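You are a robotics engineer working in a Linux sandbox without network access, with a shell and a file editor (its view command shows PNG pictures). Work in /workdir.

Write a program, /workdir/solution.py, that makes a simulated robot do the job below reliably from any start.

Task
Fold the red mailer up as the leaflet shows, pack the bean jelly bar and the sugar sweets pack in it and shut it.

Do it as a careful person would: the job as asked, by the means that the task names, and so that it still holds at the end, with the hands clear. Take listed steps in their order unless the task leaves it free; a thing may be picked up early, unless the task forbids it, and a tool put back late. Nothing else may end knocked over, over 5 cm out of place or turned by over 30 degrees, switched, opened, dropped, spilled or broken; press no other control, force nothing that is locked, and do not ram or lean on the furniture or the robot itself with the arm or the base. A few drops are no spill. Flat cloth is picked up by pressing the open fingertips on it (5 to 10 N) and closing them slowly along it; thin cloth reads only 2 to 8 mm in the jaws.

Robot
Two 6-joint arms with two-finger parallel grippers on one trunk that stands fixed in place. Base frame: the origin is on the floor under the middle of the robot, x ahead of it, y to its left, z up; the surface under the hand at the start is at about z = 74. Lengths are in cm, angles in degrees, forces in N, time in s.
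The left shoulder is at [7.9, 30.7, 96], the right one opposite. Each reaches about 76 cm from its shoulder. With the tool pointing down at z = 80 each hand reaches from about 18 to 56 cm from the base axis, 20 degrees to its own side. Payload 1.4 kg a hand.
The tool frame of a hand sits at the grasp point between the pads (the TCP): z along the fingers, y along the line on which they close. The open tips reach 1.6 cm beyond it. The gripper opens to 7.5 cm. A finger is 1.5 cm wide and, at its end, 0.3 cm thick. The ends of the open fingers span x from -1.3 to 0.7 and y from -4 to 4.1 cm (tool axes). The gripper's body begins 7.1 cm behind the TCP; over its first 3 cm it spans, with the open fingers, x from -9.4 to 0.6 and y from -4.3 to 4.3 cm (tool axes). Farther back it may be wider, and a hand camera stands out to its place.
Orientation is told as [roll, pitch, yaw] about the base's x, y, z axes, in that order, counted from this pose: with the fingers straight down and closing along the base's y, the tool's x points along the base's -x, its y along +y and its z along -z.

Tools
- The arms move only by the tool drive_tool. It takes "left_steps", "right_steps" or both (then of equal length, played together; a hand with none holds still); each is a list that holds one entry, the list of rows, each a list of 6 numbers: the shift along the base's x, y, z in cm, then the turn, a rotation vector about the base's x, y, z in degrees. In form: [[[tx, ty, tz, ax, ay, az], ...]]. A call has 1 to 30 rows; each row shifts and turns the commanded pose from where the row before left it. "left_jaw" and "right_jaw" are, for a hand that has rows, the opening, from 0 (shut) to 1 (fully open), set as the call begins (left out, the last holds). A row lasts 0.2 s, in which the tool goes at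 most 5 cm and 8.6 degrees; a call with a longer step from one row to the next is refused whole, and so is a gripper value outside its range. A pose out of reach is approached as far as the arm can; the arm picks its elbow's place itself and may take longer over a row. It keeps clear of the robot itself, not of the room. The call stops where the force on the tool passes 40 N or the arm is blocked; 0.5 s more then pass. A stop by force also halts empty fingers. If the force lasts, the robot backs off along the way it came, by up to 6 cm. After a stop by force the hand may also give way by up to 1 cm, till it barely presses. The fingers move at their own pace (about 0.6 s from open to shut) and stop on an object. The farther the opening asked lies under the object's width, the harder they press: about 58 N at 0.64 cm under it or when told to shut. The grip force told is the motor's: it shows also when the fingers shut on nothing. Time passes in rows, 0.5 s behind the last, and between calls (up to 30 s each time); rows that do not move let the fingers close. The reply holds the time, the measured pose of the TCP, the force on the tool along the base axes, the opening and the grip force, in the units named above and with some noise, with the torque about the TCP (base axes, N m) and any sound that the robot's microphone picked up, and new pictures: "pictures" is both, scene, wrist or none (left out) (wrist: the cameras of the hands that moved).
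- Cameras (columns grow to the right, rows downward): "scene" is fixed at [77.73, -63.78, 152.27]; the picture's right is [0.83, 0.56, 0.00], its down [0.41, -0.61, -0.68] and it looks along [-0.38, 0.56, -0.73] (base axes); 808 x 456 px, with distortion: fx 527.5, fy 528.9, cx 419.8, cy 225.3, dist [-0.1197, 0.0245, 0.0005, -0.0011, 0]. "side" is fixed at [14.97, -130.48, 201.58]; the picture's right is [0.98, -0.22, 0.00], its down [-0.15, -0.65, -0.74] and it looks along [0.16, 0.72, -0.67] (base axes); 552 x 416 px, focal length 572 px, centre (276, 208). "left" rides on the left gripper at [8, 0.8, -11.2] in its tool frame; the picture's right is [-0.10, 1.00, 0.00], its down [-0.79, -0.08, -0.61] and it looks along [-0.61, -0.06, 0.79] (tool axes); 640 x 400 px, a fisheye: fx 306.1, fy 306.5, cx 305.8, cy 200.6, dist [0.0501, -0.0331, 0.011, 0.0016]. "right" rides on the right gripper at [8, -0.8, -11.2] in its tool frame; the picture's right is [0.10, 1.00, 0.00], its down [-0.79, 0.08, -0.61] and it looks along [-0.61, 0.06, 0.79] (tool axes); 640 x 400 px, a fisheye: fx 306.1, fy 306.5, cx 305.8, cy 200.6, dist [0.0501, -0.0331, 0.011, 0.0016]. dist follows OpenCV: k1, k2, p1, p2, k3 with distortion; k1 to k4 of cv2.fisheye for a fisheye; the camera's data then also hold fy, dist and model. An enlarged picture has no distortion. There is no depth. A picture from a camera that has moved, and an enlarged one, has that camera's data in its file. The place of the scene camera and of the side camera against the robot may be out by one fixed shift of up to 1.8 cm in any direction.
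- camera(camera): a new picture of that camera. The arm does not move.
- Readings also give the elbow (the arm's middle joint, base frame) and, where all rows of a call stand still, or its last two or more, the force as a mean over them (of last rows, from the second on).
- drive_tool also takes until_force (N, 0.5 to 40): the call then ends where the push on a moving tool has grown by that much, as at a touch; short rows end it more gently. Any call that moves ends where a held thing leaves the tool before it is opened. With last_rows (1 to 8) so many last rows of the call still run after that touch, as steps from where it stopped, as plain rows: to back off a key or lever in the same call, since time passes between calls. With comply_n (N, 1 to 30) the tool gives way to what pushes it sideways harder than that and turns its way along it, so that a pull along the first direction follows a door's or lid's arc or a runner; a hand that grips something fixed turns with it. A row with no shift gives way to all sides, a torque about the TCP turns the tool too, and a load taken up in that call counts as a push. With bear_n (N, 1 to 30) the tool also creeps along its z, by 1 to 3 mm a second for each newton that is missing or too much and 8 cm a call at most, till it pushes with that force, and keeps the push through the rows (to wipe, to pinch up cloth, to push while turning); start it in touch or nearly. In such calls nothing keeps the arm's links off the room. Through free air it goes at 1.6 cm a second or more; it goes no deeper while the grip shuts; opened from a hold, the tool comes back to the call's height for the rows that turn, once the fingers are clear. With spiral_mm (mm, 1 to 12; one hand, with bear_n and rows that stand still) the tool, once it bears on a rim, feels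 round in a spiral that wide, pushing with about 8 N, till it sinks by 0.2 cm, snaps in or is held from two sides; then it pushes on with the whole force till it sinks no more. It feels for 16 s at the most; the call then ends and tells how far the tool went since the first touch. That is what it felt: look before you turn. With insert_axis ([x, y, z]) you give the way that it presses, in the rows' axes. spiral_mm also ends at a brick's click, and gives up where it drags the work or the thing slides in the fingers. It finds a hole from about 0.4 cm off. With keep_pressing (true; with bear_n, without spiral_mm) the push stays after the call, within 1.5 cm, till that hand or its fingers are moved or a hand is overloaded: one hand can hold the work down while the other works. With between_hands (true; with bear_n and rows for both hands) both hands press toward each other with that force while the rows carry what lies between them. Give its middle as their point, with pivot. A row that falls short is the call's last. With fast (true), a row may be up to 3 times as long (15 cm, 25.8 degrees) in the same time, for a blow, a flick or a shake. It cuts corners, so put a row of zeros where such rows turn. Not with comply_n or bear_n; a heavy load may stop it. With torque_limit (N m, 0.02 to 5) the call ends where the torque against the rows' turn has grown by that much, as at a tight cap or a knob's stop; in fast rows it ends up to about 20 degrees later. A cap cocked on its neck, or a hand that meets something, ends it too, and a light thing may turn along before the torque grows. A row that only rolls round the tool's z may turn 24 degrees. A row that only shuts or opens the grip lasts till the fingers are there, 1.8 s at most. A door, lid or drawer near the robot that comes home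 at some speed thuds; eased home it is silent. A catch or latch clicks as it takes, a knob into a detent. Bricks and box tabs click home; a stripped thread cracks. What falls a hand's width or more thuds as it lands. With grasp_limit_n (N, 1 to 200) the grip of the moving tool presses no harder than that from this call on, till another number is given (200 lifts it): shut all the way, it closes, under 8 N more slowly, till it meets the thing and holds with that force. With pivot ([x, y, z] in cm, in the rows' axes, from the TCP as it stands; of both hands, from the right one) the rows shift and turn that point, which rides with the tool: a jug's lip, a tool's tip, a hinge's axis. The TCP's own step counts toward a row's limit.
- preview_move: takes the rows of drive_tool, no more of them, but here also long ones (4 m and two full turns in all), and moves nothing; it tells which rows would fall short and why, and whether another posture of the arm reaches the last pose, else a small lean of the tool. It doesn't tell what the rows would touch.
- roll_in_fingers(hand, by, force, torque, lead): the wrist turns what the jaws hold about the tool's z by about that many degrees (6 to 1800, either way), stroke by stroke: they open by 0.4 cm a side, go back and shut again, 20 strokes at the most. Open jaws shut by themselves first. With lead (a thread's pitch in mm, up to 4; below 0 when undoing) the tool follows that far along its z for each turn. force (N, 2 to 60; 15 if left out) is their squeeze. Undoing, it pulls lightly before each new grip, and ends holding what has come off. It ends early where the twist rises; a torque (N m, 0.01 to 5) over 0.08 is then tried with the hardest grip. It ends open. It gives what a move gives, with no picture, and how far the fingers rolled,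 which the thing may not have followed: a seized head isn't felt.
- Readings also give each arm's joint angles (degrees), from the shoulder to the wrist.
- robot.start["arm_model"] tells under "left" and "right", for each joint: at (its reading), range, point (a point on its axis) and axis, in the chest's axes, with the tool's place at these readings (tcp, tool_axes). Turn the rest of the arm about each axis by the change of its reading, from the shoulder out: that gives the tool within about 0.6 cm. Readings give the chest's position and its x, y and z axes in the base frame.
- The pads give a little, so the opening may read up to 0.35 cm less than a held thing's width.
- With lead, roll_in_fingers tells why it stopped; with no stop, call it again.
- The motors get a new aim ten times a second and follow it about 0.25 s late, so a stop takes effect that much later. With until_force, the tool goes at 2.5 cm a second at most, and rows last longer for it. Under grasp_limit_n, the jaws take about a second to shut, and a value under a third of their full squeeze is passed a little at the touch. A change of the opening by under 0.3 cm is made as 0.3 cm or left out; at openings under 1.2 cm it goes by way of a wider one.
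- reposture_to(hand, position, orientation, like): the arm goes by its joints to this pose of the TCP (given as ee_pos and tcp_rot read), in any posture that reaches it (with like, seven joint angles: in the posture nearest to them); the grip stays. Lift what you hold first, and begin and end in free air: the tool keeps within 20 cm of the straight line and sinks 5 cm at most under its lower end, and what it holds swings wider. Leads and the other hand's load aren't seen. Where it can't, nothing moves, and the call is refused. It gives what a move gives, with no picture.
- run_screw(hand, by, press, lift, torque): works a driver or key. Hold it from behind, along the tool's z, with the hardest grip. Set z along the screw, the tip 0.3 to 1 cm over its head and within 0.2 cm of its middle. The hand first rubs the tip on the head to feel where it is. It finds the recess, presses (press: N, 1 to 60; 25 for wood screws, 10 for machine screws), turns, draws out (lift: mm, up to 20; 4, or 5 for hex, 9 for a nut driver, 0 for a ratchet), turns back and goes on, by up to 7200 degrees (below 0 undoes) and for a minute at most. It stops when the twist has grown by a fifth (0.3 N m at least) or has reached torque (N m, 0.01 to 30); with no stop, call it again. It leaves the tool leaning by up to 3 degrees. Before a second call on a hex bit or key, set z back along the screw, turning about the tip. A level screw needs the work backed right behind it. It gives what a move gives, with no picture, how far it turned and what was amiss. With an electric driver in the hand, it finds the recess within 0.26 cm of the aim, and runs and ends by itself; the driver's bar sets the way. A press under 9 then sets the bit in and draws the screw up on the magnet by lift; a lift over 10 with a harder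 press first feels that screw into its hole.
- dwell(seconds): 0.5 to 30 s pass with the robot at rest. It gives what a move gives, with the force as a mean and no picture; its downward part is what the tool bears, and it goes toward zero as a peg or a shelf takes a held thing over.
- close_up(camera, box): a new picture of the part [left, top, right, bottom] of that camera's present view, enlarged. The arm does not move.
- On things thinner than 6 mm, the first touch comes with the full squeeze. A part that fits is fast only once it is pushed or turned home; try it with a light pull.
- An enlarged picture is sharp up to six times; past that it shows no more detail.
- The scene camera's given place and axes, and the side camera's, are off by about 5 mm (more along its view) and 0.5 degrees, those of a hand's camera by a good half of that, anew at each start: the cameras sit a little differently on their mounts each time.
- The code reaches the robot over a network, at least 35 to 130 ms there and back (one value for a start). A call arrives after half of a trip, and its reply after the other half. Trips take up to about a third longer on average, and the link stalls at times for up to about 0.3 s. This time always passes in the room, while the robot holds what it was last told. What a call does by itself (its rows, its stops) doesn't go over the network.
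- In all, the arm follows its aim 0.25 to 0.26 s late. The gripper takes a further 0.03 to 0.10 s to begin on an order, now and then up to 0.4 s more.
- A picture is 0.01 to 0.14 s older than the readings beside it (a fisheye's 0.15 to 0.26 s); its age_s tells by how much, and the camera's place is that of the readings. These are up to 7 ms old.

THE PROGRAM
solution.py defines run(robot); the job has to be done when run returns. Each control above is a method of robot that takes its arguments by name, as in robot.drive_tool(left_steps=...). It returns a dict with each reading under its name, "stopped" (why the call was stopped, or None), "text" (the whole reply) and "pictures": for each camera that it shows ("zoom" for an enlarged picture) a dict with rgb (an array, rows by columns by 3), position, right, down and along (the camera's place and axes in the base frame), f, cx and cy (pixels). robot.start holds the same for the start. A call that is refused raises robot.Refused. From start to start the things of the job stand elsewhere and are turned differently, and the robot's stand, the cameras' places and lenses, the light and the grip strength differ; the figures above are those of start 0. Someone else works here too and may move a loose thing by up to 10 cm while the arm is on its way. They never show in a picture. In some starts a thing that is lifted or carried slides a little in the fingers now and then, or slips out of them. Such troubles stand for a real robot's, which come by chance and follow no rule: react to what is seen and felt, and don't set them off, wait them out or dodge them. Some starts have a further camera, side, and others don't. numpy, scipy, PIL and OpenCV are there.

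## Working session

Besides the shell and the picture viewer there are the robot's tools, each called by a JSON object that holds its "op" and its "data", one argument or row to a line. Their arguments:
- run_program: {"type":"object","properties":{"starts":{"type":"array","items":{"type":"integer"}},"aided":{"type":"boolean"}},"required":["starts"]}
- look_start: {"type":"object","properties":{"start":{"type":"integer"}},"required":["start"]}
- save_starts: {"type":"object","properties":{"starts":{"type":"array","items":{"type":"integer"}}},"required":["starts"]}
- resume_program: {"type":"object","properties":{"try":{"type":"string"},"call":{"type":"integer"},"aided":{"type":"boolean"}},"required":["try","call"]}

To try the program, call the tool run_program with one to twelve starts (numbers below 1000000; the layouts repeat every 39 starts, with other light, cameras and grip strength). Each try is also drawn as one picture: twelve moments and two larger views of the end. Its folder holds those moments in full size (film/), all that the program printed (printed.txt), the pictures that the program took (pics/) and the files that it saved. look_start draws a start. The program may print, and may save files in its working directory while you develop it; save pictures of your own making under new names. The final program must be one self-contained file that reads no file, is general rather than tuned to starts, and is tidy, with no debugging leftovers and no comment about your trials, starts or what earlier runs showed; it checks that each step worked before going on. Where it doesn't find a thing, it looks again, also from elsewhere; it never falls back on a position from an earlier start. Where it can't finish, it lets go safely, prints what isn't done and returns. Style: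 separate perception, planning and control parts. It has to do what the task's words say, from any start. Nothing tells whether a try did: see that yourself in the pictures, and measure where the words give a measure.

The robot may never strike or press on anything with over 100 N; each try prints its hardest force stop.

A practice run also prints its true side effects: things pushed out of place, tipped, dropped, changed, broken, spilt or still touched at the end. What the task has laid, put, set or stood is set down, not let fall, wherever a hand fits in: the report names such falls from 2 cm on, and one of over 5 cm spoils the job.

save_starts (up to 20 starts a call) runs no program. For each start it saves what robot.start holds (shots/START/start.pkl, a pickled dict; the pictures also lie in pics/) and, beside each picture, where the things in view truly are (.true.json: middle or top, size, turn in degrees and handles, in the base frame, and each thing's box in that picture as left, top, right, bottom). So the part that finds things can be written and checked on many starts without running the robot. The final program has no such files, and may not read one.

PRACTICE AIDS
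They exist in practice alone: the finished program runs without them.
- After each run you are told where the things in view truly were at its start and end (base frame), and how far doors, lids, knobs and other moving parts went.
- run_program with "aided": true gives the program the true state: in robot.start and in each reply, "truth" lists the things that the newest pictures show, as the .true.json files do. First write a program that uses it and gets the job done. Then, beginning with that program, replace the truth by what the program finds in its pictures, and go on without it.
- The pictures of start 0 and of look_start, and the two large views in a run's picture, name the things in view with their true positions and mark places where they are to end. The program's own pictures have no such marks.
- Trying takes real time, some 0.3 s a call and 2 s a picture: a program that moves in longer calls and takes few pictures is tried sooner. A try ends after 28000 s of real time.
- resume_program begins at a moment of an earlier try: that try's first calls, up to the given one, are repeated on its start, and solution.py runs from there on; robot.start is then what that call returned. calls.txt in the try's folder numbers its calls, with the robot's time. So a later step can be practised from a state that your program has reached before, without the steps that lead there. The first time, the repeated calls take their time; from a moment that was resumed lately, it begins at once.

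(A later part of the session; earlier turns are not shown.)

```bash
cd /workdir; cat dev/z_hook.py dev/v.sh dev/mk.sh dev/lib.py; cat dev/c_model.py
```

```text
# dev-only hooks
import pickle, os, sys, time, traceback
LOG = open('log.txt', 'a')
OPT = dict(override=True, resume=None, until=None, keep=True)
def log(*a):
    def f(x):
        if isinstance(x, np.ndarray): return np.round(x, 1).tolist()
        if isinstance(x, (float, np.floating)): return round(float(x), 2)
        if isinstance(x, dict): return ' '.join(f'{k}={f(v)}' for k, v in x.items())
        if isinstance(x, (list, tuple)): return [f(v) for v in x]
        return x
    print(*[f(x) for x in a], file=LOG, flush=True)
TRUE_NAMES = {'inner wall': 'inner', 'front ear': 'front_ear', 'back ear': 'back_ear', 'wall top': 'rim', 'outer wall': 'outer', 'front wall': 'front', 'back wall': 'back', 'lid': 'lid', 'lid wing': 'wing', 'tuck flap': 'tuck'}
def short(n):
    w = n.split()[2:]; tag = {'left': 'L', 'right': 'R'}.get(w[0], '')
    return TRUE_NAMES[' '.join(w[1:] if tag else w)] + tag
def caller(depth=2, n=3):
    f = sys._getframe(depth); w = []
    while f:
        if f.f_code.co_name not in ('<lambda>', 'persist', 'call', 'send', 'move', 'wrapped', 'hooked_look', '<dictcomp>', '<listcomp>') and isinstance(f.f_locals.get('self'), Crew): w.append(f'{f.f_code.co_name}:{f.f_lineno}')
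        f = f.f_back
    return '<'.join(w[:n])
class Spy:
    def __init__(self, robot):
        self.r = robot; self.start = robot.start; self.Refused = robot.Refused; self.n = 0; self.T = {}; self.fresh = {}; self.last = robot.start; self.note(robot.start); self.calls = open('where.txt', 'a')
    def note(self, r):
        for t in r.get('truth', []) or []:
            if r.get('pictures') or t['name'] not in self.T: self.T[t['name']] = t; self.fresh[t['name']] = self.n
    def __getattr__(self, name):
        def call(**kw):
            r = getattr(self.r, name)(**kw); self.n += 1; self.note(r)
            if 'left_ee_pos' in r: self.last = r
            L = self.last; m = [s for s in SIDES if s + '_steps' in kw]
            print(self.n, round(L['t'], 1), name, kw.get('camera', ''), caller(), *[f"{s[0]}{len(kw[s + '_steps'][0])} p{np.round(L[s + '_ee_pos'], 1).tolist()} F{np.round(L[s + '_ft_force']).astype(int).tolist()} g{L[s + '_finger_gap']}" for s in m], file=self.calls, flush=True)
            for line in r.get('text', '').split('\n'):
                if line.strip() and not line.startswith(('t:', 'left_', 'right_', 'chest', 'truth', 'stops so far')) and name not in ('camera', 'close_up', 'preview_move') and 'joints allow' not in line: log(f'  [{self.n}] !', line[:200], caller(n=2))
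            return r
        return call
    def since(self, n): return {k: t for k, t in self.T.items() if self.fresh[k] > n}
PIVOT_Y = {'back_ear': 9.86, 'front_ear': -9.86, 'wing': 19.35}
def true_state(T, est):
    """true pose (or None), angles seen, and the floor's roll, in the estimate's terms"""
    raw = {short(n): t['now'] for n, t in T.items() if 'now' in t and n.startswith('red mailer')}
    A = {**est.angles, 'back': est.angles['back'] + est.angles['floor'], **raw, 'floor': 0.0}
    F = panel_frames(np.eye(4), A); P, Q = [], []
    for n, t in T.items():
        if 'now' in t and n.startswith('red mailer'):
            p = PANELS[short(n)]
            if all(k in raw or k == 'floor' for k in lineage(p.name)[:-1]) and (p.parent in (None, 'floor') or len(raw) < 8):
                c = p.point + EY * PIVOT_Y.get(p.name[:-1], 0)
                for d in (-5, 5): P.append(apply(F[p.name], c + d * p.axis)); Q.append(vec(*t['pivot']) + d * vec(*t['axis']))
    if len(P) < 4: return None, {k: v for k, v in raw.items() if k != 'back'}, 0.0
    P, Q = np.array(P), np.array(Q); R = Rotation.align_vectors(Q - Q.mean(0), P - P.mean(0))[0].as_matrix()
    M = frame(R, Q.mean(0) - R @ P.mean(0)); yaw = heading(R[:, 0]); L = rotvec(-EZ * yaw) @ R
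    raw['floor'] = float(np.degrees(np.arctan2(-L[2, 1], L[1, 1])))
    if 'back' in raw: raw['back'] -= raw['floor']
    crease = apply(M, PANELS['back'].point); o = crease - rotvec(EZ * yaw) @ PANELS['back'].point
    return flat_pose(o[0], o[1], TABLE, yaw), raw, (float(np.degrees(np.arcsin(R[2, 0]))), o[2] - TABLE)
def where(P): return np.array([P[0, 3], P[1, 3], wrap(heading(P[:3, 0]) + 90)])
_View = View.__init__
def _view_init(self, camera, data, reply):
    _View(self, camera, data, reply); self.raw = (camera, data, reply)
View.__init__ = _view_init
def packed_view(v):
    c, d, r = v.raw
    return c, {**d, 'rgb': cv2.imencode('.png', np.ascontiguousarray(d['rgb']), [cv2.IMWRITE_PNG_COMPRESSION, 1])[1]}, {a: b for a, b in r.items() if a not in ('pictures', 'text', 'truth')}
def snapshot(est): return dict(tune=est.tune.copy(), pose=est.pose.copy(), angles=dict(est.angles), cov=est.cov.copy(), filled=est.filled)
STAT = {}
_fit, _misfit = Estimate.fit, Silhouettes.misfit
def _hfit(self, *a, **k):
    STAT['match'] = r = _fit(self, *a, **k); return r
def _hmis(self):
    STAT['mis'] = r = _misfit(self); return r
Estimate.fit, Silhouettes.misfit = _hfit, _hmis
def hook_eyes(name):
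    inner = getattr(Eyes, name)
    def hooked_look(self, *a, **k):
        R, est = self.robot, self.estimate
        if getattr(self, 'inside', 0):
            log('    (lost)', STAT); return inner(self, *a, **k)
        n0, prior, t0 = R.n, snapshot(est), time.process_time(); self.got = []; self.inside = 1; STAT.clear()
        try: return inner(self, *a, **k)
        finally:
            self.inside = 0; cpu = time.process_time() - t0; T = R.since(n0)
            P, A, roll = true_state(T, est); told = self.__dict__.setdefault('told', {})
            if OPT['keep']: pickle.dump(dict(kind=name, args=a, kw=k, prior=prior, post=snapshot(est), locked=set(self.locked), views=[packed_view(v) for v in self.got], truth=T, at=caller(1)), open(f'L{R.n:04d}.pkl', 'wb'))
            off = where(est.pose) - where(P) if P is not None else np.zeros(3); off[2] = wrap(off[2])
            shown = {}
            for key, v in est.angles.items():
                if key in A and abs(v - A[key]) > 3.0: shown[key] = f'{v:.0f}(T{A[key]:.0f})'; told[key] = v
                elif abs(v - told.get(key, 0)) > 3.0: shown[key] = f'{v:.0f}' + '?' * (key not in A and bool(T)); told[key] = v
            bad = np.linalg.norm(off[:2]) > 2.0 or abs(off[2]) > 5 or any(abs(est.angles[key] - v) > 14 for key, v in A.items())
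            if name != 'tune' or bad or a[0] == 'right' and getattr(self, 'tn', 0) % 6 == 0:
                log(f"[{R.n}] {R.last['t']:.0f}s {caller(1, 2)}", where(est.pose), 'off', off if P is not None else '-', shown, f"m{STAT.get('match', 0):.2f}/{STAT.get('mis', 0):.2f} {cpu:.0f}s", *(['roll', roll] if P is not None and (abs(roll[0]) > 2 or abs(roll[1]) > .5) else []), 'BAD' * int(bad))
            if name == 'tune' and a[0] == 'right': self.tn = getattr(self, 'tn', 0) + 1
            if bad and OPT['override'] and name != 'tune':
                est.tune, est.cov = prior['tune'], prior['cov']; est.expect(2.0, **A)
                if P is not None: est.expect_at(P, .6, 1.5)
    setattr(Eyes, name, hooked_look)
for _n in ('look', 'search', 'tune'): hook_eyes(_n)
for _n in ('view', 'enlarged'):
    def _wrap(inner):
        def wrapped(self, *a, **k):
            v = inner(self, *a, **k); self.__dict__.setdefault('got', []).append(v); del self.got[:-8]; return v
        return wrapped
    setattr(Eyes, _n, _wrap(getattr(Eyes, _n)))
_find_item = find_item
def find_item(item, estimate, view, centre, reach, level=TABLE):
    likeness, pose = _find_item(item, estimate, view, centre, reach); t = SPY.T.get(item.name)
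    if OPT['keep']: pickle.dump(dict(item=item.name, prior=snapshot(estimate), views=[packed_view(view)], centre=centre, reach=reach, level=level, truth=t), open(f'I{SPY.n:04d}.pkl', 'wb'))
    log(f'  [{SPY.n}] {item.name[:4]} {view.camera} {likeness:.2f}', np.array([*pose[:2, 3], heading(pose[:3, 0])]), *(['true', t['centre'], t['yaw'], t['tilt'], 'old' * (SPY.fresh[item.name] < SPY.n)] if t else []))
    return likeness, pose
_mishap = Mishap.__init__
def _hmishap(self, *a):
    _mishap(self, *a); log(f'  [{SPY.n}] MISHAP', *a, caller(1))
Mishap.__init__ = _hmishap
def save_job(job, tag):
    H, E = job.hands, job.eyes
    pickle.dump(dict(est=snapshot(job.estimate), hands={k: v for k, v in H.__dict__.items() if k not in ('robot', 'estimate', 'reply')}, n=SPY.n, T=SPY.T, fresh=SPY.fresh, last={a: b for a, b in H.reply.items() if a not in ('pictures', 'truth')},
                     fixed={c: {**p.__dict__, 'rgb': None} for c, p in E.fixed.items()}, places={i.name: p for i, p in E.places.items()}, locked=E.locked, eyes={k: v for k, v in E.__dict__.items() if k not in ('robot', 'estimate', 'hands', 'fixed', 'places', 'got')},
                     job={k: v for k, v in job.__dict__.items() if k not in ('estimate', 'hands', 'eyes', 'holding')}, holding=job.holding and (job.holding[0], job.holding[1].__name__), tag=tag), open(f'S{SPY.n:04d}.pkl', 'wb'))
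def load_job(job, path):
    S = pickle.load(open(path, 'rb')); job.estimate.__dict__.update(S['est']); job.hands.__dict__.update(S['hands']); job.hands.reply = SPY.last = S['last']
    SPY.n, SPY.T, SPY.fresh = S['n'], S['T'], S['fresh']; job.__dict__.update(S['job']); job.eyes.__dict__.update(S['eyes'])
    job.holding = S['holding'] and (S['holding'][0], globals()[S['holding'][1]])
    job.eyes.fixed = {}
    for c, d in S['fixed'].items(): p = Picture.__new__(Picture); p.__dict__.update(d); job.eyes.fixed[c] = p
    job.eyes.places = {i: S['places'][i.name] for i in (BAR, PACK) if i.name in S['places']}
_persist = Crew.persist
class Enough(BaseException): pass
def _hpersist(self, what, act, done, *a, **k):
    if OPT['resume']:
        if not what.startswith(OPT['resume'][1]): return
        load_job(self, OPT['resume'][0]); OPT['resume'] = None; RESUMED.append(1)
    if OPT['until'] and what.startswith(OPT['until']): save_job(self, what); log(f'== [{SPY.n}] until', what); raise Enough
    def logged(count):
        save_job(self, what); log(f'== [{SPY.n}] {what} #{count}'); act(count)
    return _persist(self, what, logged, done, *a, **k)
Crew.persist = _hpersist
RESUMED = []
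for _n in ('survey', 'locate', 'free_hands', 'park', 'line_up'):
    def _skip(inner):
        def wrapped(self, *a, **k):
            if not OPT['resume']: return inner(self, *a, **k)
        return wrapped
    setattr(Job, _n, _skip(getattr(Job, _n)))
_run = run
def run(robot):
    global SPY
    SPY = Spy(robot); t0 = time.time()
    if OPT['resume']: SPY.start = {**robot.start, 'pictures': robot.start.get('pictures') or {}}
    try: _run(SPY)
    except Enough: pass
    except Exception: log(traceback.format_exc()); print('CRASH')
    log('END', SPY.n, 'calls', SPY.last['t'], 's; real', round(time.time() - t0), 'cpu', round(time.process_time()))
def peek(job, tag, side=None, goal=None, cams=('scene', 'side', 'right', 'left'), box=None):
    n0 = SPY.n
    for c in cams:
        if c in job.eyes.fixed: job.eyes.enlarged(c)
        elif c in SIDES: job.eyes.view(c)
    P, A, roll = true_state(SPY.since(n0), job.estimate); told = job.__dict__.setdefault('peeked', {})
    ch = {k: round(v) for k, v in A.items() if abs(v - told.get(k, 0)) > 1.5}; told.update({k: A[k] for k in ch}); M = job.pose[:3, :3]
    log(f'[{SPY.n}] {tag}', where(P) if P is not None else '-', ch, *(['miss', job.hands.miss(side, goal) @ M, 'F', vec(*SPY.last[side + '_ft_force']) @ M, 'plan', goal.force @ M] if side else []))
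OPT['peek'] = (); OPT['cams'] = ('scene', 'side')
_move = Hands.move
def _hmove(self, routes, *a, **k):
    _move(self, routes, *a, **k); f = sys._getframe(1)
    while f and not isinstance(f.f_locals.get('self'), Crew): f = f.f_back
    if f and f.f_code.co_name in OPT['peek']:
        side = list(routes)[-1]; r = routes[side]; goal = r[-1] if isinstance(r, list) else r; job = f.f_locals['self']
        tip = apply(inverse(job.pose) @ self.pose(side), goal.point)
        peek(job, f'{f.f_code.co_name}:{f.f_lineno} g{self.gap(side)} at{np.round(tip, 1).tolist()}', side, goal, [side if c == 'own' else c for c in OPT['cams']])
Hands.move = _hmove
#!/bin/bash
# v.sh run from to : compact log
sed -n "/$2/,/$3/p" /workdir/runs/$1/log.txt | sed -E 's/roll_side:/r/g; s/come_to:[0-9]*<//; s/<logged:[0-9]*//; s/ plan \[.*//; s/ \[3[0-9.]*, [-0-9.]*, [-0-9.]*\]//; s/, /,/g; s/_ear/E/g; s/front/f/g; s/back/b/g; s/outer/o/g; s/inner/i/g; s/ off \[-?0\.[0-5],-?0\.[0-5],-?[01]\.[0-9]\]//; s/ m0\.[6-9][0-9]\/0\.[01][0-9] [0-9]s//; s/ [0-9]+s / /' | cut -c1-${4:-170}
#!/bin/bash
# mk.sh [final | "python lines"]
cd /workdir/dev; F="a_base.py b_kin.py c_model.py d_shape.py e_track.py f_plan.py g_hands.py h_eyes.py i_job.py"
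if [ "$1" = final ]; then cat $F > ../solution.py; else cat $F z_hook.py > ../solution.py; echo "$1" >> ../solution.py; fi
python3 -m py_compile ../solution.py
import glob,json,pickle,sys,time,os
from PIL import Image
for _f in 'a_base b_kin c_model d_shape e_track f_plan g_hands h_eyes'.split(): exec(compile(open(f'/workdir/dev/{_f}.py').read(),_f,'exec'))
np.set_printoptions(suppress=True,linewidth=200,precision=2)
def truth_of(s):
    T={}
    for f in glob.glob(f'/workdir/shots/{s}/pics/*.true.json'):
        for t in json.load(open(f))['things']: T[t['name']]=t
    return T
def rundir(n):
    a,b=str(n).split('.');return f'/workdir/runs/{int(a):03d}_start{b}'
def load(n,name):
    S=pickle.load(open(f'{rundir(n)}/{name}.pkl','rb'))
    if 'views' in S: S['views']=[View(c,{**d,'rgb':cv2.imdecode(d['rgb'],1)},r) for c,d,r in S['views']]
    return S
def est_of(snap):
    e=Estimate();e.__dict__.update({k:(dict(v) if k=='angles' else v if k=='filled' else v.copy()) for k,v in snap.items()});return e
def draw(view,est,scale=1.0,wire=True):
    im=cv2.resize(view.rgb,None,fx=scale,fy=scale,interpolation=cv2.INTER_CUBIC);eye=est.eye(view);F=est.frames()
    px=lambda u:tuple(int(v) for v in np.clip(np.round(((u+.5)*scale-.5)*16),-1e6,1e6))
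    if wire:
        pts=placed(F,MARK_PANEL,MARK_POINT)[0];ok=(pts-eye[:3,3])@eye[:3,2]>1
        for u in view.project(pts[ok],eye): cv2.circle(im,px(u),8,(255,255,0),-1,cv2.LINE_AA,4)
    e=Edges(view,eye,F,est.screening_balls(view));o=e.search(np.full(len(e.points),3.0))
    for u,d in zip(e.pixels,o): cv2.circle(im,px(u),20,(0,255,0) if abs(d)<1.5 else (0,120,255),-1,cv2.LINE_AA,4)
    return im
def sheet(ims,cols,w=None,name='/workdir/tmp/a.png'):
    w=w or ims[0].shape[1]; ims=[cv2.resize(i,(w,int(i.shape[0]*w/i.shape[1])),interpolation=cv2.INTER_AREA) for i in ims];h=max(i.shape[0] for i in ims)
    M=np.zeros((h*((len(ims)+cols-1)//cols),w*cols,3),np.uint8)
    for k,i in enumerate(ims): M[(k//cols)*h:(k//cols)*h+i.shape[0],(k%cols)*w:(k%cols+1)*w]=i
    Image.fromarray(M).save(name)


# ----------------------------------------------------------------------------
# The mailer. Its frame lies on the table: origin under the middle of the floor
# panel, x to its right, y to its back (the lid). Outlines are those of the flat
# blank. The floor and the back wall both turn up from the crease between them.
# ----------------------------------------------------------------------------
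TABLE, CARD = 74.0, 0.25
HALF_WIDTH, HALF_DEPTH, WALL = 10.83, 6.65, 6.31
EAR_X, RIM_X, INNER_X, INNER_END = 10.5, 17.13, 17.81, 24.0
LID_Y, TUCK_Y, TUCK_END, WING_X = 12.96, 25.9, 31.7, 9.7


class Panel:
    def __init__(self, name, parent, point, axis, outline):
        self.name, self.parent = name, parent
        self.point = vec(point[0], point[1], CARD / 2)
        self.axis = vec(axis[0], axis[1], 0.0)
        outline = np.array(outline, float)
        following = np.roll(outline, -1, 0)
        if np.sum(outline[:, 0] * following[:, 1] - outline[:, 1] * following[:, 0]) < 0:
            outline = outline[::-1]
        self.outline = outline


def build_panels():
    def both(half):
        return half + [(-x, y) for x, y in half[::-1]]

    front = [(EAR_X, -HALF_DEPTH), (EAR_X, -LID_Y), (1.05, -LID_Y), (0.95, -12.4), (0.5, -11.98)]
    tuck = [(9.2, TUCK_Y), (9.2, 29.8), (9.0, 30.55), (8.5, 31.15), (7.85, 31.55), (7.1, TUCK_END)]
    panels = [
        Panel("floor", None, (0, HALF_DEPTH), (-1, 0), both([(HALF_WIDTH, -HALF_DEPTH), (HALF_WIDTH, HALF_DEPTH)])),
        Panel("front", "floor", (0, -HALF_DEPTH), (-1, 0), both(front)),
        Panel("back", None, (0, HALF_DEPTH), (1, 0), both([(EAR_X, HALF_DEPTH), (EAR_X, LID_Y)])),
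        Panel("lid", "back", (0, LID_Y), (1, 0), both([(WING_X, LID_Y), (WING_X, TUCK_Y)])),
        Panel("tuck", "lid", (0, TUCK_Y), (1, 0), both(tuck)),
    ]
    ear = [(EAR_X, 6.95), (16.3, 6.95), (16.65, 7.4), (16.65, 11.15), (14.2, 12.5), (EAR_X, 12.75)]
    wing = [(WING_X, 13.15), (11.3, 13.8), (12.45, 14.75), (13.45, 15.95), (14.6, 17.85), (15.05, 18.9),
            (15.05, 23.45), (WING_X, 25.35)]

    def strip(x0, y0, x1, y1):
        return [(x0, -y0), (x1, -y1), (x1, y1), (x0, y0)]

    for s, tag in ((1, "R"), (-1, "L")):
        for name, parent, hinge, outline in (
                ("front_ear", "front", EAR_X, [(x, -y) for x, y in ear]),
                ("back_ear", "back", EAR_X, ear),
                ("outer", "floor", HALF_WIDTH, strip(HALF_WIDTH, 6.75, RIM_X, 6.75)),
                ("rim", "outer" + tag, RIM_X, strip(RIM_X, 6.35, INNER_X, 6.33)),
                ("inner", "rim" + tag, INNER_X, strip(INNER_X, 6.33, INNER_END, 6.05)),
                ("wing", "lid", WING_X, wing)):
            panels.append(Panel(name + tag, parent, (s * hinge, 0), (0, -s), [(s * x, y) for x, y in outline]))
    return {panel.name: panel for panel in panels}


PANELS = build_panels()
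NAMES = list(PANELS)
OUTLINE = np.vstack([np.column_stack([p.outline, np.zeros(len(p.outline))]) for p in PANELS.values()])


def panel_frames(pose, angles):
    """For each panel, the motion that takes its points of the flat blank to where they are now."""
    frames = {}
    for name, panel in PANELS.items():
        frames[name] = frames.get(panel.parent, pose) @ turn_about(panel.point, panel.axis * angles.get(name, 0.0))
    return frames


def on_table(x, y, facing):
    """The mailer's pose at a place, with its lid towards a heading."""
    return flat_pose(x, y, TABLE, facing - 90.0)


def nudged(pose, x, y, yaw):
    return frame(rotvec(EZ * yaw) @ pose[:3, :3], pose[:3, 3] + (x, y, 0.0))


# ----------------------------------------------------------------------------
# The things to pack. A frame lies under the middle of each, x along it. Their
# prints are sketched as patches (x0, y0, x1, y1) and discs (x, y, radius).
# ----------------------------------------------------------------------------
class Item:
    def __init__(self, name, size, sketch):
        self.name, self.size, self.sketch = name, vec(*size), sketch

    def outline(self, pose):
        return apply(pose, [(x, y, 0.0) * self.size / 2 for x in (-1.0, -0.5, 0.0, 0.5, 1.0) for y in (-1.0, 1.0)])


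BAR = Item("bean jelly bar", (14.0, 4.5, 1.9), [
    ((-7.0, -2.25, 7.0, 1.55), (112, 78, 138)), ((-7.0, 1.55, 7.0, 2.25), (218, 214, 221)),
    ((-5.4, -0.7, 1.2, 1.5), (172, 150, 184)), ((-6.3, -1.85, 2.1, -1.1), (148, 120, 166)),
    ((4.65, -0.3, 1.6), (190, 172, 196)), ((4.65, -0.3, 1.15), (76, 33, 35))])
PACK = Item("sugar sweets pack", (11.0, 5.2, 1.8), [
    ((-5.5, -2.6, 5.5, 1.85), (228, 218, 198)), ((-5.5, 1.85, 5.5, 2.6), (225, 225, 222)),
    ((-1.65, -0.75, 4.75, 1.35), (140, 126, 106)), ((-1.65, -1.9, 4.85, -1.3), (190, 176, 152)),
    ((-3.7, -0.3, 1.1), (221, 145, 161))])
```

```bash
cd /workdir; dev/v.sh 081_start27 'bend the back crease' 'END' 210 | cut -c1-210 | head -90
```

```text
== [64] bend the b crease #0
== [64] turn the blank #0
[69] drag:1841 [47.4,-2.8,37.5] off [0.6,-0.0,-0.1]  
[78] drag:1853 [42.8,-5.6,48.3]  
== [78] turn the blank #1
[83] drag:1841 [42.7,-5.6,48.2]  
[92] drag:1853 [40.1,-6.9,57.3]  
[105] tune_arms:1743<line_up:1859 [40.0,-6.9,57.3]  
[116] press:1701 [40.0,-6.8,57.2]  
[122] raise_floor:1874 [40.1,-6.7,57.3]  
[132] raise_floor:1882 [40.1,-6.8,57.6] floor=6 
[146] press_b_crease:1904 [40.0,-6.8,57.6] floor=135 lid=0(T4) 
[152] press_b_crease:1908 g0.0 at[-7.3,10.2,4.4] f=2 b=-2 lid=2 floor=135 miss [-0.2,0.0,0.0] F [0.5,-2.3,0.5]
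[155] press_b_crease:1909 g0.0 at[-7.4,10.3,4.1] b=0 miss [-0.1,0.1,0.1] F [-2.3,-1.0,6.7]
[158] press_b_crease:1909 g0.0 at[-7.5,10.4,4.0] floor=136 miss [-0.0,0.1,0.1] F [1.1,-4.3,9.5]
[161] press_b_crease:1909 g0.0 at[-7.5,10.5,3.9]  miss [-0.0,0.5,-0.3] F [-1.6,-5.6,13.0]
[164] press_b_crease:1909 g0.0 at[-7.0,11.5,3.9] [40.8,-5.6,56.9] oL=-2 lid=0 miss [-0.5,-0.2,-0.7] F [-1.9,-4.4,12.8]
[167] press_b_crease:1909 g0.0 at[-7.0,11.5,3.8] [40.8,-5.5,56.8]  miss [-0.5,-0.2,-0.7] F [-2.3,-3.8,14.5]
[172] press_b_crease:1912 g0.0 at[-7.4,9.2,4.9] [40.5,-4.8,55.7] floor=131 miss [-0.1,-0.0,0.1] F
[183] raise_floor:1897 [42.2,-2.5,54.4] floor=79 
== [183] bend the f crease #0
[187] grip_card:1706 [42.2,-2.2,54.4]  
[193] raise_f:1923 g0.22 at[-0.6,-5.0,-0.2] f=90 oL=0 b=66 floor=0 miss [0.5,1.0,0.4] F [1.3,-3.6,2.8]
[196] raise_f:1928 g0.24 at[0.2,6.5,1.3] f=144 fEL=-13 fER=-13 b=51 floor=4 miss [-0.2,0.2,-1.1] F [2.9,-0.6,8.5]
[202] raise_f:1931 g0.19 at[0.6,6.5,0.0] f=96 b=59 floor=0 miss [-0.6,0.2,0.1] F [3.7,1.6,0.8]
[211] slide_home:1940<raise_f:1933 off [0.6,-0.1,-0.3] floor=0 f=90? b=59? fER=-1(T-13) fEL=-2(T-13) 
== [211] fold the left f ear in #0
[215] press:1701 fER=-1(T-13) fEL=-2(T-13) 
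[223] fold:1716 off [0.6,-0.1,-0.3] fER=-2(T-13) fEL=0(T-13) 
[243] fold:1725<foldE:1979 off [0.6,-0.0,-0.2] f=89(T80) fER=-2(T-13) fEL=83(T88) 
== [243] fold the left b ear in #0
[247] straighten:1968 f=82 fER=-2(T-13) fEL=88 
[251] straighten:1970 g0.0 at[-12.8,6.4,9.6] f=80 fEL=88 b=94 wingL=6 miss [0.1,0.1,0.5] F [-0.8,5.8,-1.4]
[254] straighten:1971 g0.0 at[-16.3,10.7,12.6] b=78 wingL=2 miss [0.1,0.0,0.1] F [-0.9,2.2,-1.6]
[258] fold:1716 b=79 fER=-2(T-13) 
[276] fold:1725<foldE:1979 off [0.7,0.2,0.4] b=70 fER=-4(T-13) bEL=85 
== [276] fold the right f ear in #0
[284] press:1701 off [0.6,-0.1,0.2] f=83(T80) fER=-6(T-13) 
[292] fold:1716 off [0.6,-0.0,0.1] f=83(T80) fER=-11 
[312] fold:1725<foldE:1979 off [0.7,-0.0,-0.0] f=85(T79) fER=85(T90) 
== [312] fold the right b ear in #0
[316] fold:1716 f=82(T79) fER=86(T90) 
[336] fold:1725<foldE:1979 off [0.6,-0.1,-0.3] b=67 fER=86(T90) bER=91 
== [336] lock the right side #0
== [336] raise the right side #0
[340] lift_side:1997 fER=85(T90) bER=93(T89) 
[353] lift_side:2006 fER=84(T90) bER=93(T89) rimR=16 
[365] lift_side:2020 off [0.6,-0.0,-0.4] fER=84(T90) bER=93(T89) oR=51 rimR=19(T16) 
[369] straighten:1968 off [0.6,0.1,-0.4] fER=86(T90) bER=93(T89) 
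[375] straighten:1970 g0.0 at[9.0,-6.7,5.2] f=92 fER=90 oR=51 rimR=16 b=66 iR=2 bEL=83 bER=89 miss [-0.0,-0.1,-0.1] F [2.0,-6.4,1.6]
[378] straighten:1971 g0.0 at[11.2,-10.1,9.1] f=89 miss [-0.0,0.2,-0.2] F [-1.8,1.3,-1.8]
[382] straighten:1968 f=88 bER=93(T89) oR=55(T51) rimR=16 
[387] straighten:1970 g0.0 at[12.8,6.5,9.8] b=92 wingR=8 miss [-0.1,-0.1,0.3] F [1.6,6.0,-1.6]
[390] straighten:1971 g0.0 at[16.2,10.5,12.6] b=79 wingR=2 miss [-0.0,0.2,0.2] F [-0.9,0.3,-1.2]
[394] r2039 off [0.6,0.0,-0.1] b=80 bER=94(T89) 
[399] r2042 g7.51 at[9.4,-1.3,11.4] oR=90 rimR=19 miss [0.2,0.3,-0.3] F [1.5,-0.7,-1.7]
[402] r2044 g7.51 at[8.9,-1.2,11.0] rimR=23 iR=5 bER=91 miss [0.7,0.2,-0.7] F [0.5,2.7,-2.0]
[405] r2044 g7.48 at[6.9,-1.5,9.0] rimR=48 iR=13 bER=94 miss [0.7,0.5,-0.1] F [2.3,-0.8,2.8]
[408] r2044 g7.51 at[6.4,-1.5,7.2] rimR=70 iR=15 bER=98 miss [0.6,0.5,0.1] F [3.1,-2.8,3.4]
[411] r2044 g5.7 at[6.6,-1.5,6.1] rimR=67 b=81 iR=35 miss [0.6,0.5,-0.0] F [2.2,-2.4,4.9]
[414] r2044 g3.78 at[7.3,-1.5,5.0] iR=54 bER=94 miss [0.3,0.5,0.2] F [0.9,-0.4,4.5]
[417] double_side:2051 g3.4 at[9.5,-1.3,4.2] iR=70 miss [-0.2,0.5,0.2] F [1.3,-3.0,4.4]
[420] double_side:2051 g3.4 at[9.5,-1.2,3.1] iR=80 bER=93 miss [-0.2,0.4,0.1] F [0.1,-1.0,4.6]
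[423] double_side:2051 g3.4 at[9.5,-1.1,1.6] iR=86 miss [-0.2,0.3,-0.1] F [-0.3,-0.8,4.5]
[426] double_side:2051 g3.4 at[9.5,-1.0,0.9] rimR=69 b=83 bER=91 miss [-0.2,0.2,-0.3] F [0.5,-1.3,3.2]
[429] double_side:2055 g0.86 at[10.6,-1.0,0.7] iR=112 miss [-0.6,0.2,-0.2] F [-0.9,2.3,-0.3]
[432] double_side:2056 g0.86 at[10.7,-0.9,0.7]  miss [-0.2,0.1,-0.2] F [-1.8,2.1,1.0]
[436] seat_tabs:2066 g1.78 at[10.4,-1.1,3.1] rimR=60 iR=106 miss [0.1,0.3,0.4] F [-0.4,-0.3,-3.8]
[440] seat_tabs:2068 g0.89 at[11.1,-1.9,2.3] rimR=66 iR=114 miss [-0.6,1.1,0.2] F [1.6,-3.9,29.2]
[443] seat_tabs:2069 g0.89 at[10.7,-0.7,3.2]  miss [0.4,-0.7,-0.7] F [-2.8,1.5,2.5]
[447] seat_tabs:2066 g1.78 at[10.4,-1.1,3.3] rimR=60 iR=106 miss [0.1,0.3,0.2] F [-0.8,-0.6,-2.0]
[451] seat_tabs:2068 g0.86 at[11.0,-1.8,2.5] rimR=63 iR=117 miss [-0.5,1.0,0.0] F [0.9,-1.4,29.8]
[454] seat_tabs:2069 g0.86 at[10.6,-0.8,3.4]  miss [0.4,-0.6,-0.8] F [1.1,1.2,0.7]
[458] seat_tabs:2066 g1.78 at[10.4,-1.0,3.4] rimR=59 iR=107 miss [0.1,0.2,0.1] F [1.1,-1.8,-2.4]
[462] seat_tabs:2068 g0.84 at[11.1,-1.8,2.6] rimR=61 iR=118 miss [-0.6,1.0,-0.1] F [4.2,-2.6,31.8]
[465] seat_tabs:2069 g0.84 at[10.7,-0.6,3.6]  miss [0.4,-0.7,-0.8] F [0.9,-1.3,-0.2]
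[469] seat_tabs:2071 g2.24 at[10.6,-0.9,8.0] oR=54 rimR=37 b=79 iR=71 bER=88 miss [-0.1,0.1,-0.2] F [0.3,0.1,-2.2]
[472] seat_tabs:2074<fold_side:2096 off [0.7,-0.1,-0.1] bER=94(T88) rimR=41(T37) iR=66(T71) 
[475] seat_tabs:2080 g2.24 at[10.4,-3.6,13.5] oR=52 miss [-0.0,0.2,-0.0] F [2.2,0.2,-1.3]
== [475] lock the right side #1
[479] straighten:1968 fER=86(T90) bER=94(T88) rimR=42(T37) iR=65(T71) 
[485] straighten:1970 g0.0 at[9.0,-6.7,5.4] f=92 miss [-0.0,-0.2,-0.3] F [1.4,-7.2,2.0]
[488] straighten:1971 g0.0 at[11.1,-10.0,9.2] f=89 miss [0.1,0.0,-0.2] F [-2.0,0.8,-1.7]
[492] straighten:1968 fER=86(T90) bER=94(T88) rimR=42(T37) iR=65(T71) 
[498] straighten:1970 g0.0 at[12.8,6.6,9.8] b=90 wingR=8 miss [-0.1,-0.4,0.2] F [2.0,6.4,-1.2]
[501] straighten:1971 g0.0 at[16.3,10.3,12.8] b=79 wingR=2 miss [-0.1,0.1,0.1] F [-1.8,-2.3,-2.3]
[506] r2039 fER=86(T90) bER=95(T88) rimR=41(T37) iR=65(T71) 
[510] r2042 g7.45 at[11.2,-0.6,4.8] fER=92 oR=90 bER=92 miss [-0.1,0.0,-0.4] F [8.1,-0.6,-0.6]
[513] r2044 g5.18 at[11.0,-0.5,5.1]  miss [-0.0,-0.1,-0.7] F [8.4,-3.2,2.1]
[516] r2044 g3.62 at[10.8,-0.5,5.0] fER=94 rimR=41 iR=78 miss [0.1,-0.1,-0.6] F [8.1,-4.9,4.4]
```

```bash
cd /workdir; dev/v.sh 081_start0 'bend the back crease' 'END' 210 | cut -c1-210 | head -90; ls runs/081_start13 | head -100 | tr '\n' ' '
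```

```text
== [61] bend the b crease #0
== [61] turn the blank #0
[66] drag:1841  
[75] drag:1853  
== [75] turn the blank #1
[80] drag:1841  
[85] drag:1841  
[90] drag:1841  
[99] drag:1853  
== [99] turn the blank #2
[104] drag:1841  
[113] drag:1853  
[126] tune_arms:1743<line_up:1859  
[137] press:1701  
[145] raise_floor:1874  
[153] raise_floor:1882 floor=6 
[167] press_b_crease:1904 floor=134 b=-1(T-5) lid=-0(T5) roll [-0.01,0.56] 
[173] press_b_crease:1908 g0.0 at[-7.4,10.0,4.6] f=2 b=-2 lid=2 floor=133 miss [-0.1,0.1,-0.1] F [1.0,-1.0,2.6]
[176] press_b_crease:1909 g0.0 at[-7.6,10.2,3.9] b=0 lid=0 floor=135 miss [0.1,0.2,0.4] F [-1.6,-0.6,5.9]
[179] press_b_crease:1909 g0.0 at[-7.6,10.3,3.8]  miss [0.1,0.3,0.4] F [-1.7,-2.8,8.3]
[182] press_b_crease:1909 g0.0 at[-7.6,11.0,3.6]  miss [0.1,-0.0,0.0] F [0.5,-2.9,8.8]
[185] press_b_crease:1909 g0.0 at[-7.6,11.2,3.5] floor=136 miss [0.1,0.1,-0.4] F [-1.0,-5.0,12.6]
[188] press_b_crease:1909 g0.0 at[-7.6,11.3,3.5]  miss [0.1,0.1,-0.3] F [-3.1,-4.6,12.0]
[193] press_b_crease:1912 g0.0 at[-7.5,9.1,5.0] floor=130 miss [0.0,-0.0,0.1] F [0.2,1.3,-1.7]
[204] raise_floor:1897 off [0.6,0.0,0.4] floor=78 
== [204] bend the f crease #0
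[208] grip_card:1706 off [0.6,0.1,0.4]  
[215] raise_f:1923 g0.22 at[0.1,-0.9,-0.3] f=90 b=66 floor=0 miss [0.3,0.6,0.4] F [0.4,-4.7,2.6]
[218] raise_f:1928 g0.24 at[0.0,6.6,1.2] fER=-13 f=143 fEL=-13 b=50 floor=5 miss [-0.0,0.0,-1.1] F [4.7,-1.7,8.4]
[224] raise_f:1931 g0.19 at[0.5,6.6,0.0] f=94 b=57 floor=1 miss [-0.5,0.1,0.1] F [5.6,1.7,-0.3]
[233] slide_home:1940<raise_f:1933 off [0.6,0.1,0.2] floor=0 f=89? b=57? fER=-1(T-12) fEL=-0(T-12) 
== [233] fold the left f ear in #0
[237] press:1701 off [0.6,0.2,0.2] fER=-1(T-12) fEL=-1(T-12) 
[243] fold:1716 off [0.7,0.0,0.2] fER=-1(T-12) fEL=-1(T-12) 
[263] fold:1725<foldE:1979 off [0.7,0.1,0.4] f=88(T79) fER=-1(T-12) fEL=85(T88) 
== [263] fold the left b ear in #0
[267] straighten:1968 off [0.6,0.1,0.4] f=88(T79) fER=-1(T-12) fEL=85(T88) 
[271] straighten:1970 g0.0 at[-12.9,6.2,9.7] f=79 fEL=88 wingL=6 b=95 miss [0.2,0.2,0.4] F [-0.3,4.8,-1.4]
[274] straighten:1971 g0.0 at[-16.2,10.5,12.5] wingL=2 b=78 miss [0.1,0.2,0.3] F [2.2,-3.2,-1.1]
[278] fold:1716 f=87(T79) b=79 fER=-1(T-12) fEL=85(T88) 
[296] fold:1725<foldE:1979 off [0.6,0.2,0.4] f=85(T79) b=69 fER=-0(T-12) bEL=83 
== [296] fold the right f ear in #0
[304] press:1701 f=83(T79) fER=-0(T-12) 
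[312] fold:1716 f=83(T79) fER=-1(T-12) 
[331] fold:1725<foldE:1979 off [0.6,-0.0,-0.1] f=83(T78) fER=85(T91) 
== [331] fold the right b ear in #0
[335] fold:1716 f=82(T78) fER=84(T91) 
    (lost) match=0.32
  [359] MISHAP the mailer is not seen fold:1725<foldE:1979
[359] fold:1725<foldE:1979 f=82(T78) b=69(T44) fER=84(T91) bER=85(T-2) m0.32/0.00 4s BAD
[371] _hpersist:2424<foldEs:1984 b=43? fER=93 bER=-3 iR=4(T0) fEL=89 
== [371] fold the right b ear in #1
[375] press:1701 rimR=-5? 
[382] straighten:1968 [40.1,0.1,1.2] off [0.9,-0.1,0.1] rimR=-5(T-0) iR=8(T0) 
[386] straighten:1970 g0.0 at[12.8,5.4,9.4] fER=91 bEL=83 b=63 miss [-0.1,0.9,0.7] F [0.1,3.9,0.0]
[389] straighten:1971 g0.0 at[16.2,10.5,12.5] b=57 miss [-0.0,0.1,0.3] F [-0.7,-1.6,-1.5]
[393] fold:1716 [40.0,0.2,1.0] off [0.7,-0.0,-0.1] b=57 rimR=-6(T-0) iR=9(T0) 
    (lost) match=0.55 mis=0.28
[402] fold:1716 f=82(T78) rimR=-6(T-0) iR=8(T0) m0.54/0.20 1s 
  [406] ! stopped in row 2 (right hand): the arm was blocked; the commanded pose is now the measured one fold:1719<foldE:1979
  [407] MISHAP stopped in row 2 (right hand): the arm was blocked; the commanded pose is now the measured one fold:1719<foldE:1979
[421] _hpersist:2424<foldEs:1984 [40.0,0.3,2.9] b=43? rimR=-11(T-0) iR=15(T0) BAD
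== [421] fold the right b ear in #2
[425] press:1701 rimR=0? iR=0? 
[432] straighten:1968 [40.4,0.2,2.8] off [0.9,-0.1,0.1]  
[438] straighten:1970 g0.0 at[12.6,5.0,9.4] b=62 miss [0.1,1.3,0.7] F [1.0,3.9,-0.8]
[441] straighten:1971 g0.0 at[16.0,10.1,12.4] b=58 miss [0.1,0.5,0.4] F [-0.0,-0.2,-2.6]
    (lost) match=0.53 mis=0.3
[450] fold:1716 b=58 fER=89 m0.55/0.21 1s 
  [455] ! stopped in row 3 (right hand): the arm was blocked; the commanded pose is now the measured one fold:1719<foldE:1979
  [456] MISHAP stopped in row 3 (right hand): the arm was blocked; the commanded pose is now the measured one fold:1719<foldE:1979
[470] _hpersist:2424<foldEs:1984 [40.0,0.4,2.9] off [0.6,0.2,0.2] b=32? rimR=-4(T-0) iR=7(T0) iL=4(T0) 
END 470 calls 818.1 s; real 975 cpu 49
I0033.pkl I0034.pkl I0036.pkl I0046.pkl L0004.pkl L0008.pkl L0010.pkl L0012.pkl L0014.pkl L0016.pkl L0018.pkl L0021.pkl L0023.pkl L0025.pkl L0027.pkl L0029.pkl L0031.pkl L0052.pkl L0061.pkl L0066.pkl L0073.pkl L0078.pkl L0087.pkl L0092.pkl L0099.pkl L0104.pkl L0113.pkl L0118.pkl L0127.pkl L0132.pkl L0141.pkl L0145.pkl L0147.pkl L0149.pkl L0151.pkl L0154.pkl L0156.pkl L0158.pkl L0160.pkl L0165.pkl L0172.pkl L0182.pkl L0196.pkl L0233.pkl L0237.pkl L0261.pkl L0265.pkl L0272.pkl L0292.pkl L0296.pkl L0309.pkl L0329.pkl L0337.pkl L0345.pkl L0365.pkl L0369.pkl L0381.pkl L0399.pkl L0403.pkl L0416.pkl L0428.pkl L0432.pkl L0444.pkl L0457.pkl L0535.pkl L0542.pkl L0555.pkl L0568.pkl L0604.pkl L0608.pkl L0615.pkl L0628.pkl L0641.pkl L0680.pkl L0684.pkl L0692.pkl L0705.pkl L0717.pkl L0752.pkl S0034.pkl S0047.pkl S0061.pkl S0073.pkl S0087.pkl S0099.pkl S0113.pkl S0127.pkl S0233.pkl S0261.pkl S0292.pkl S0329.pkl S0365.pkl S0399.pkl S0538.pkl S0604.pkl S0680.pkl calls.txt film film.png log.txt 
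```

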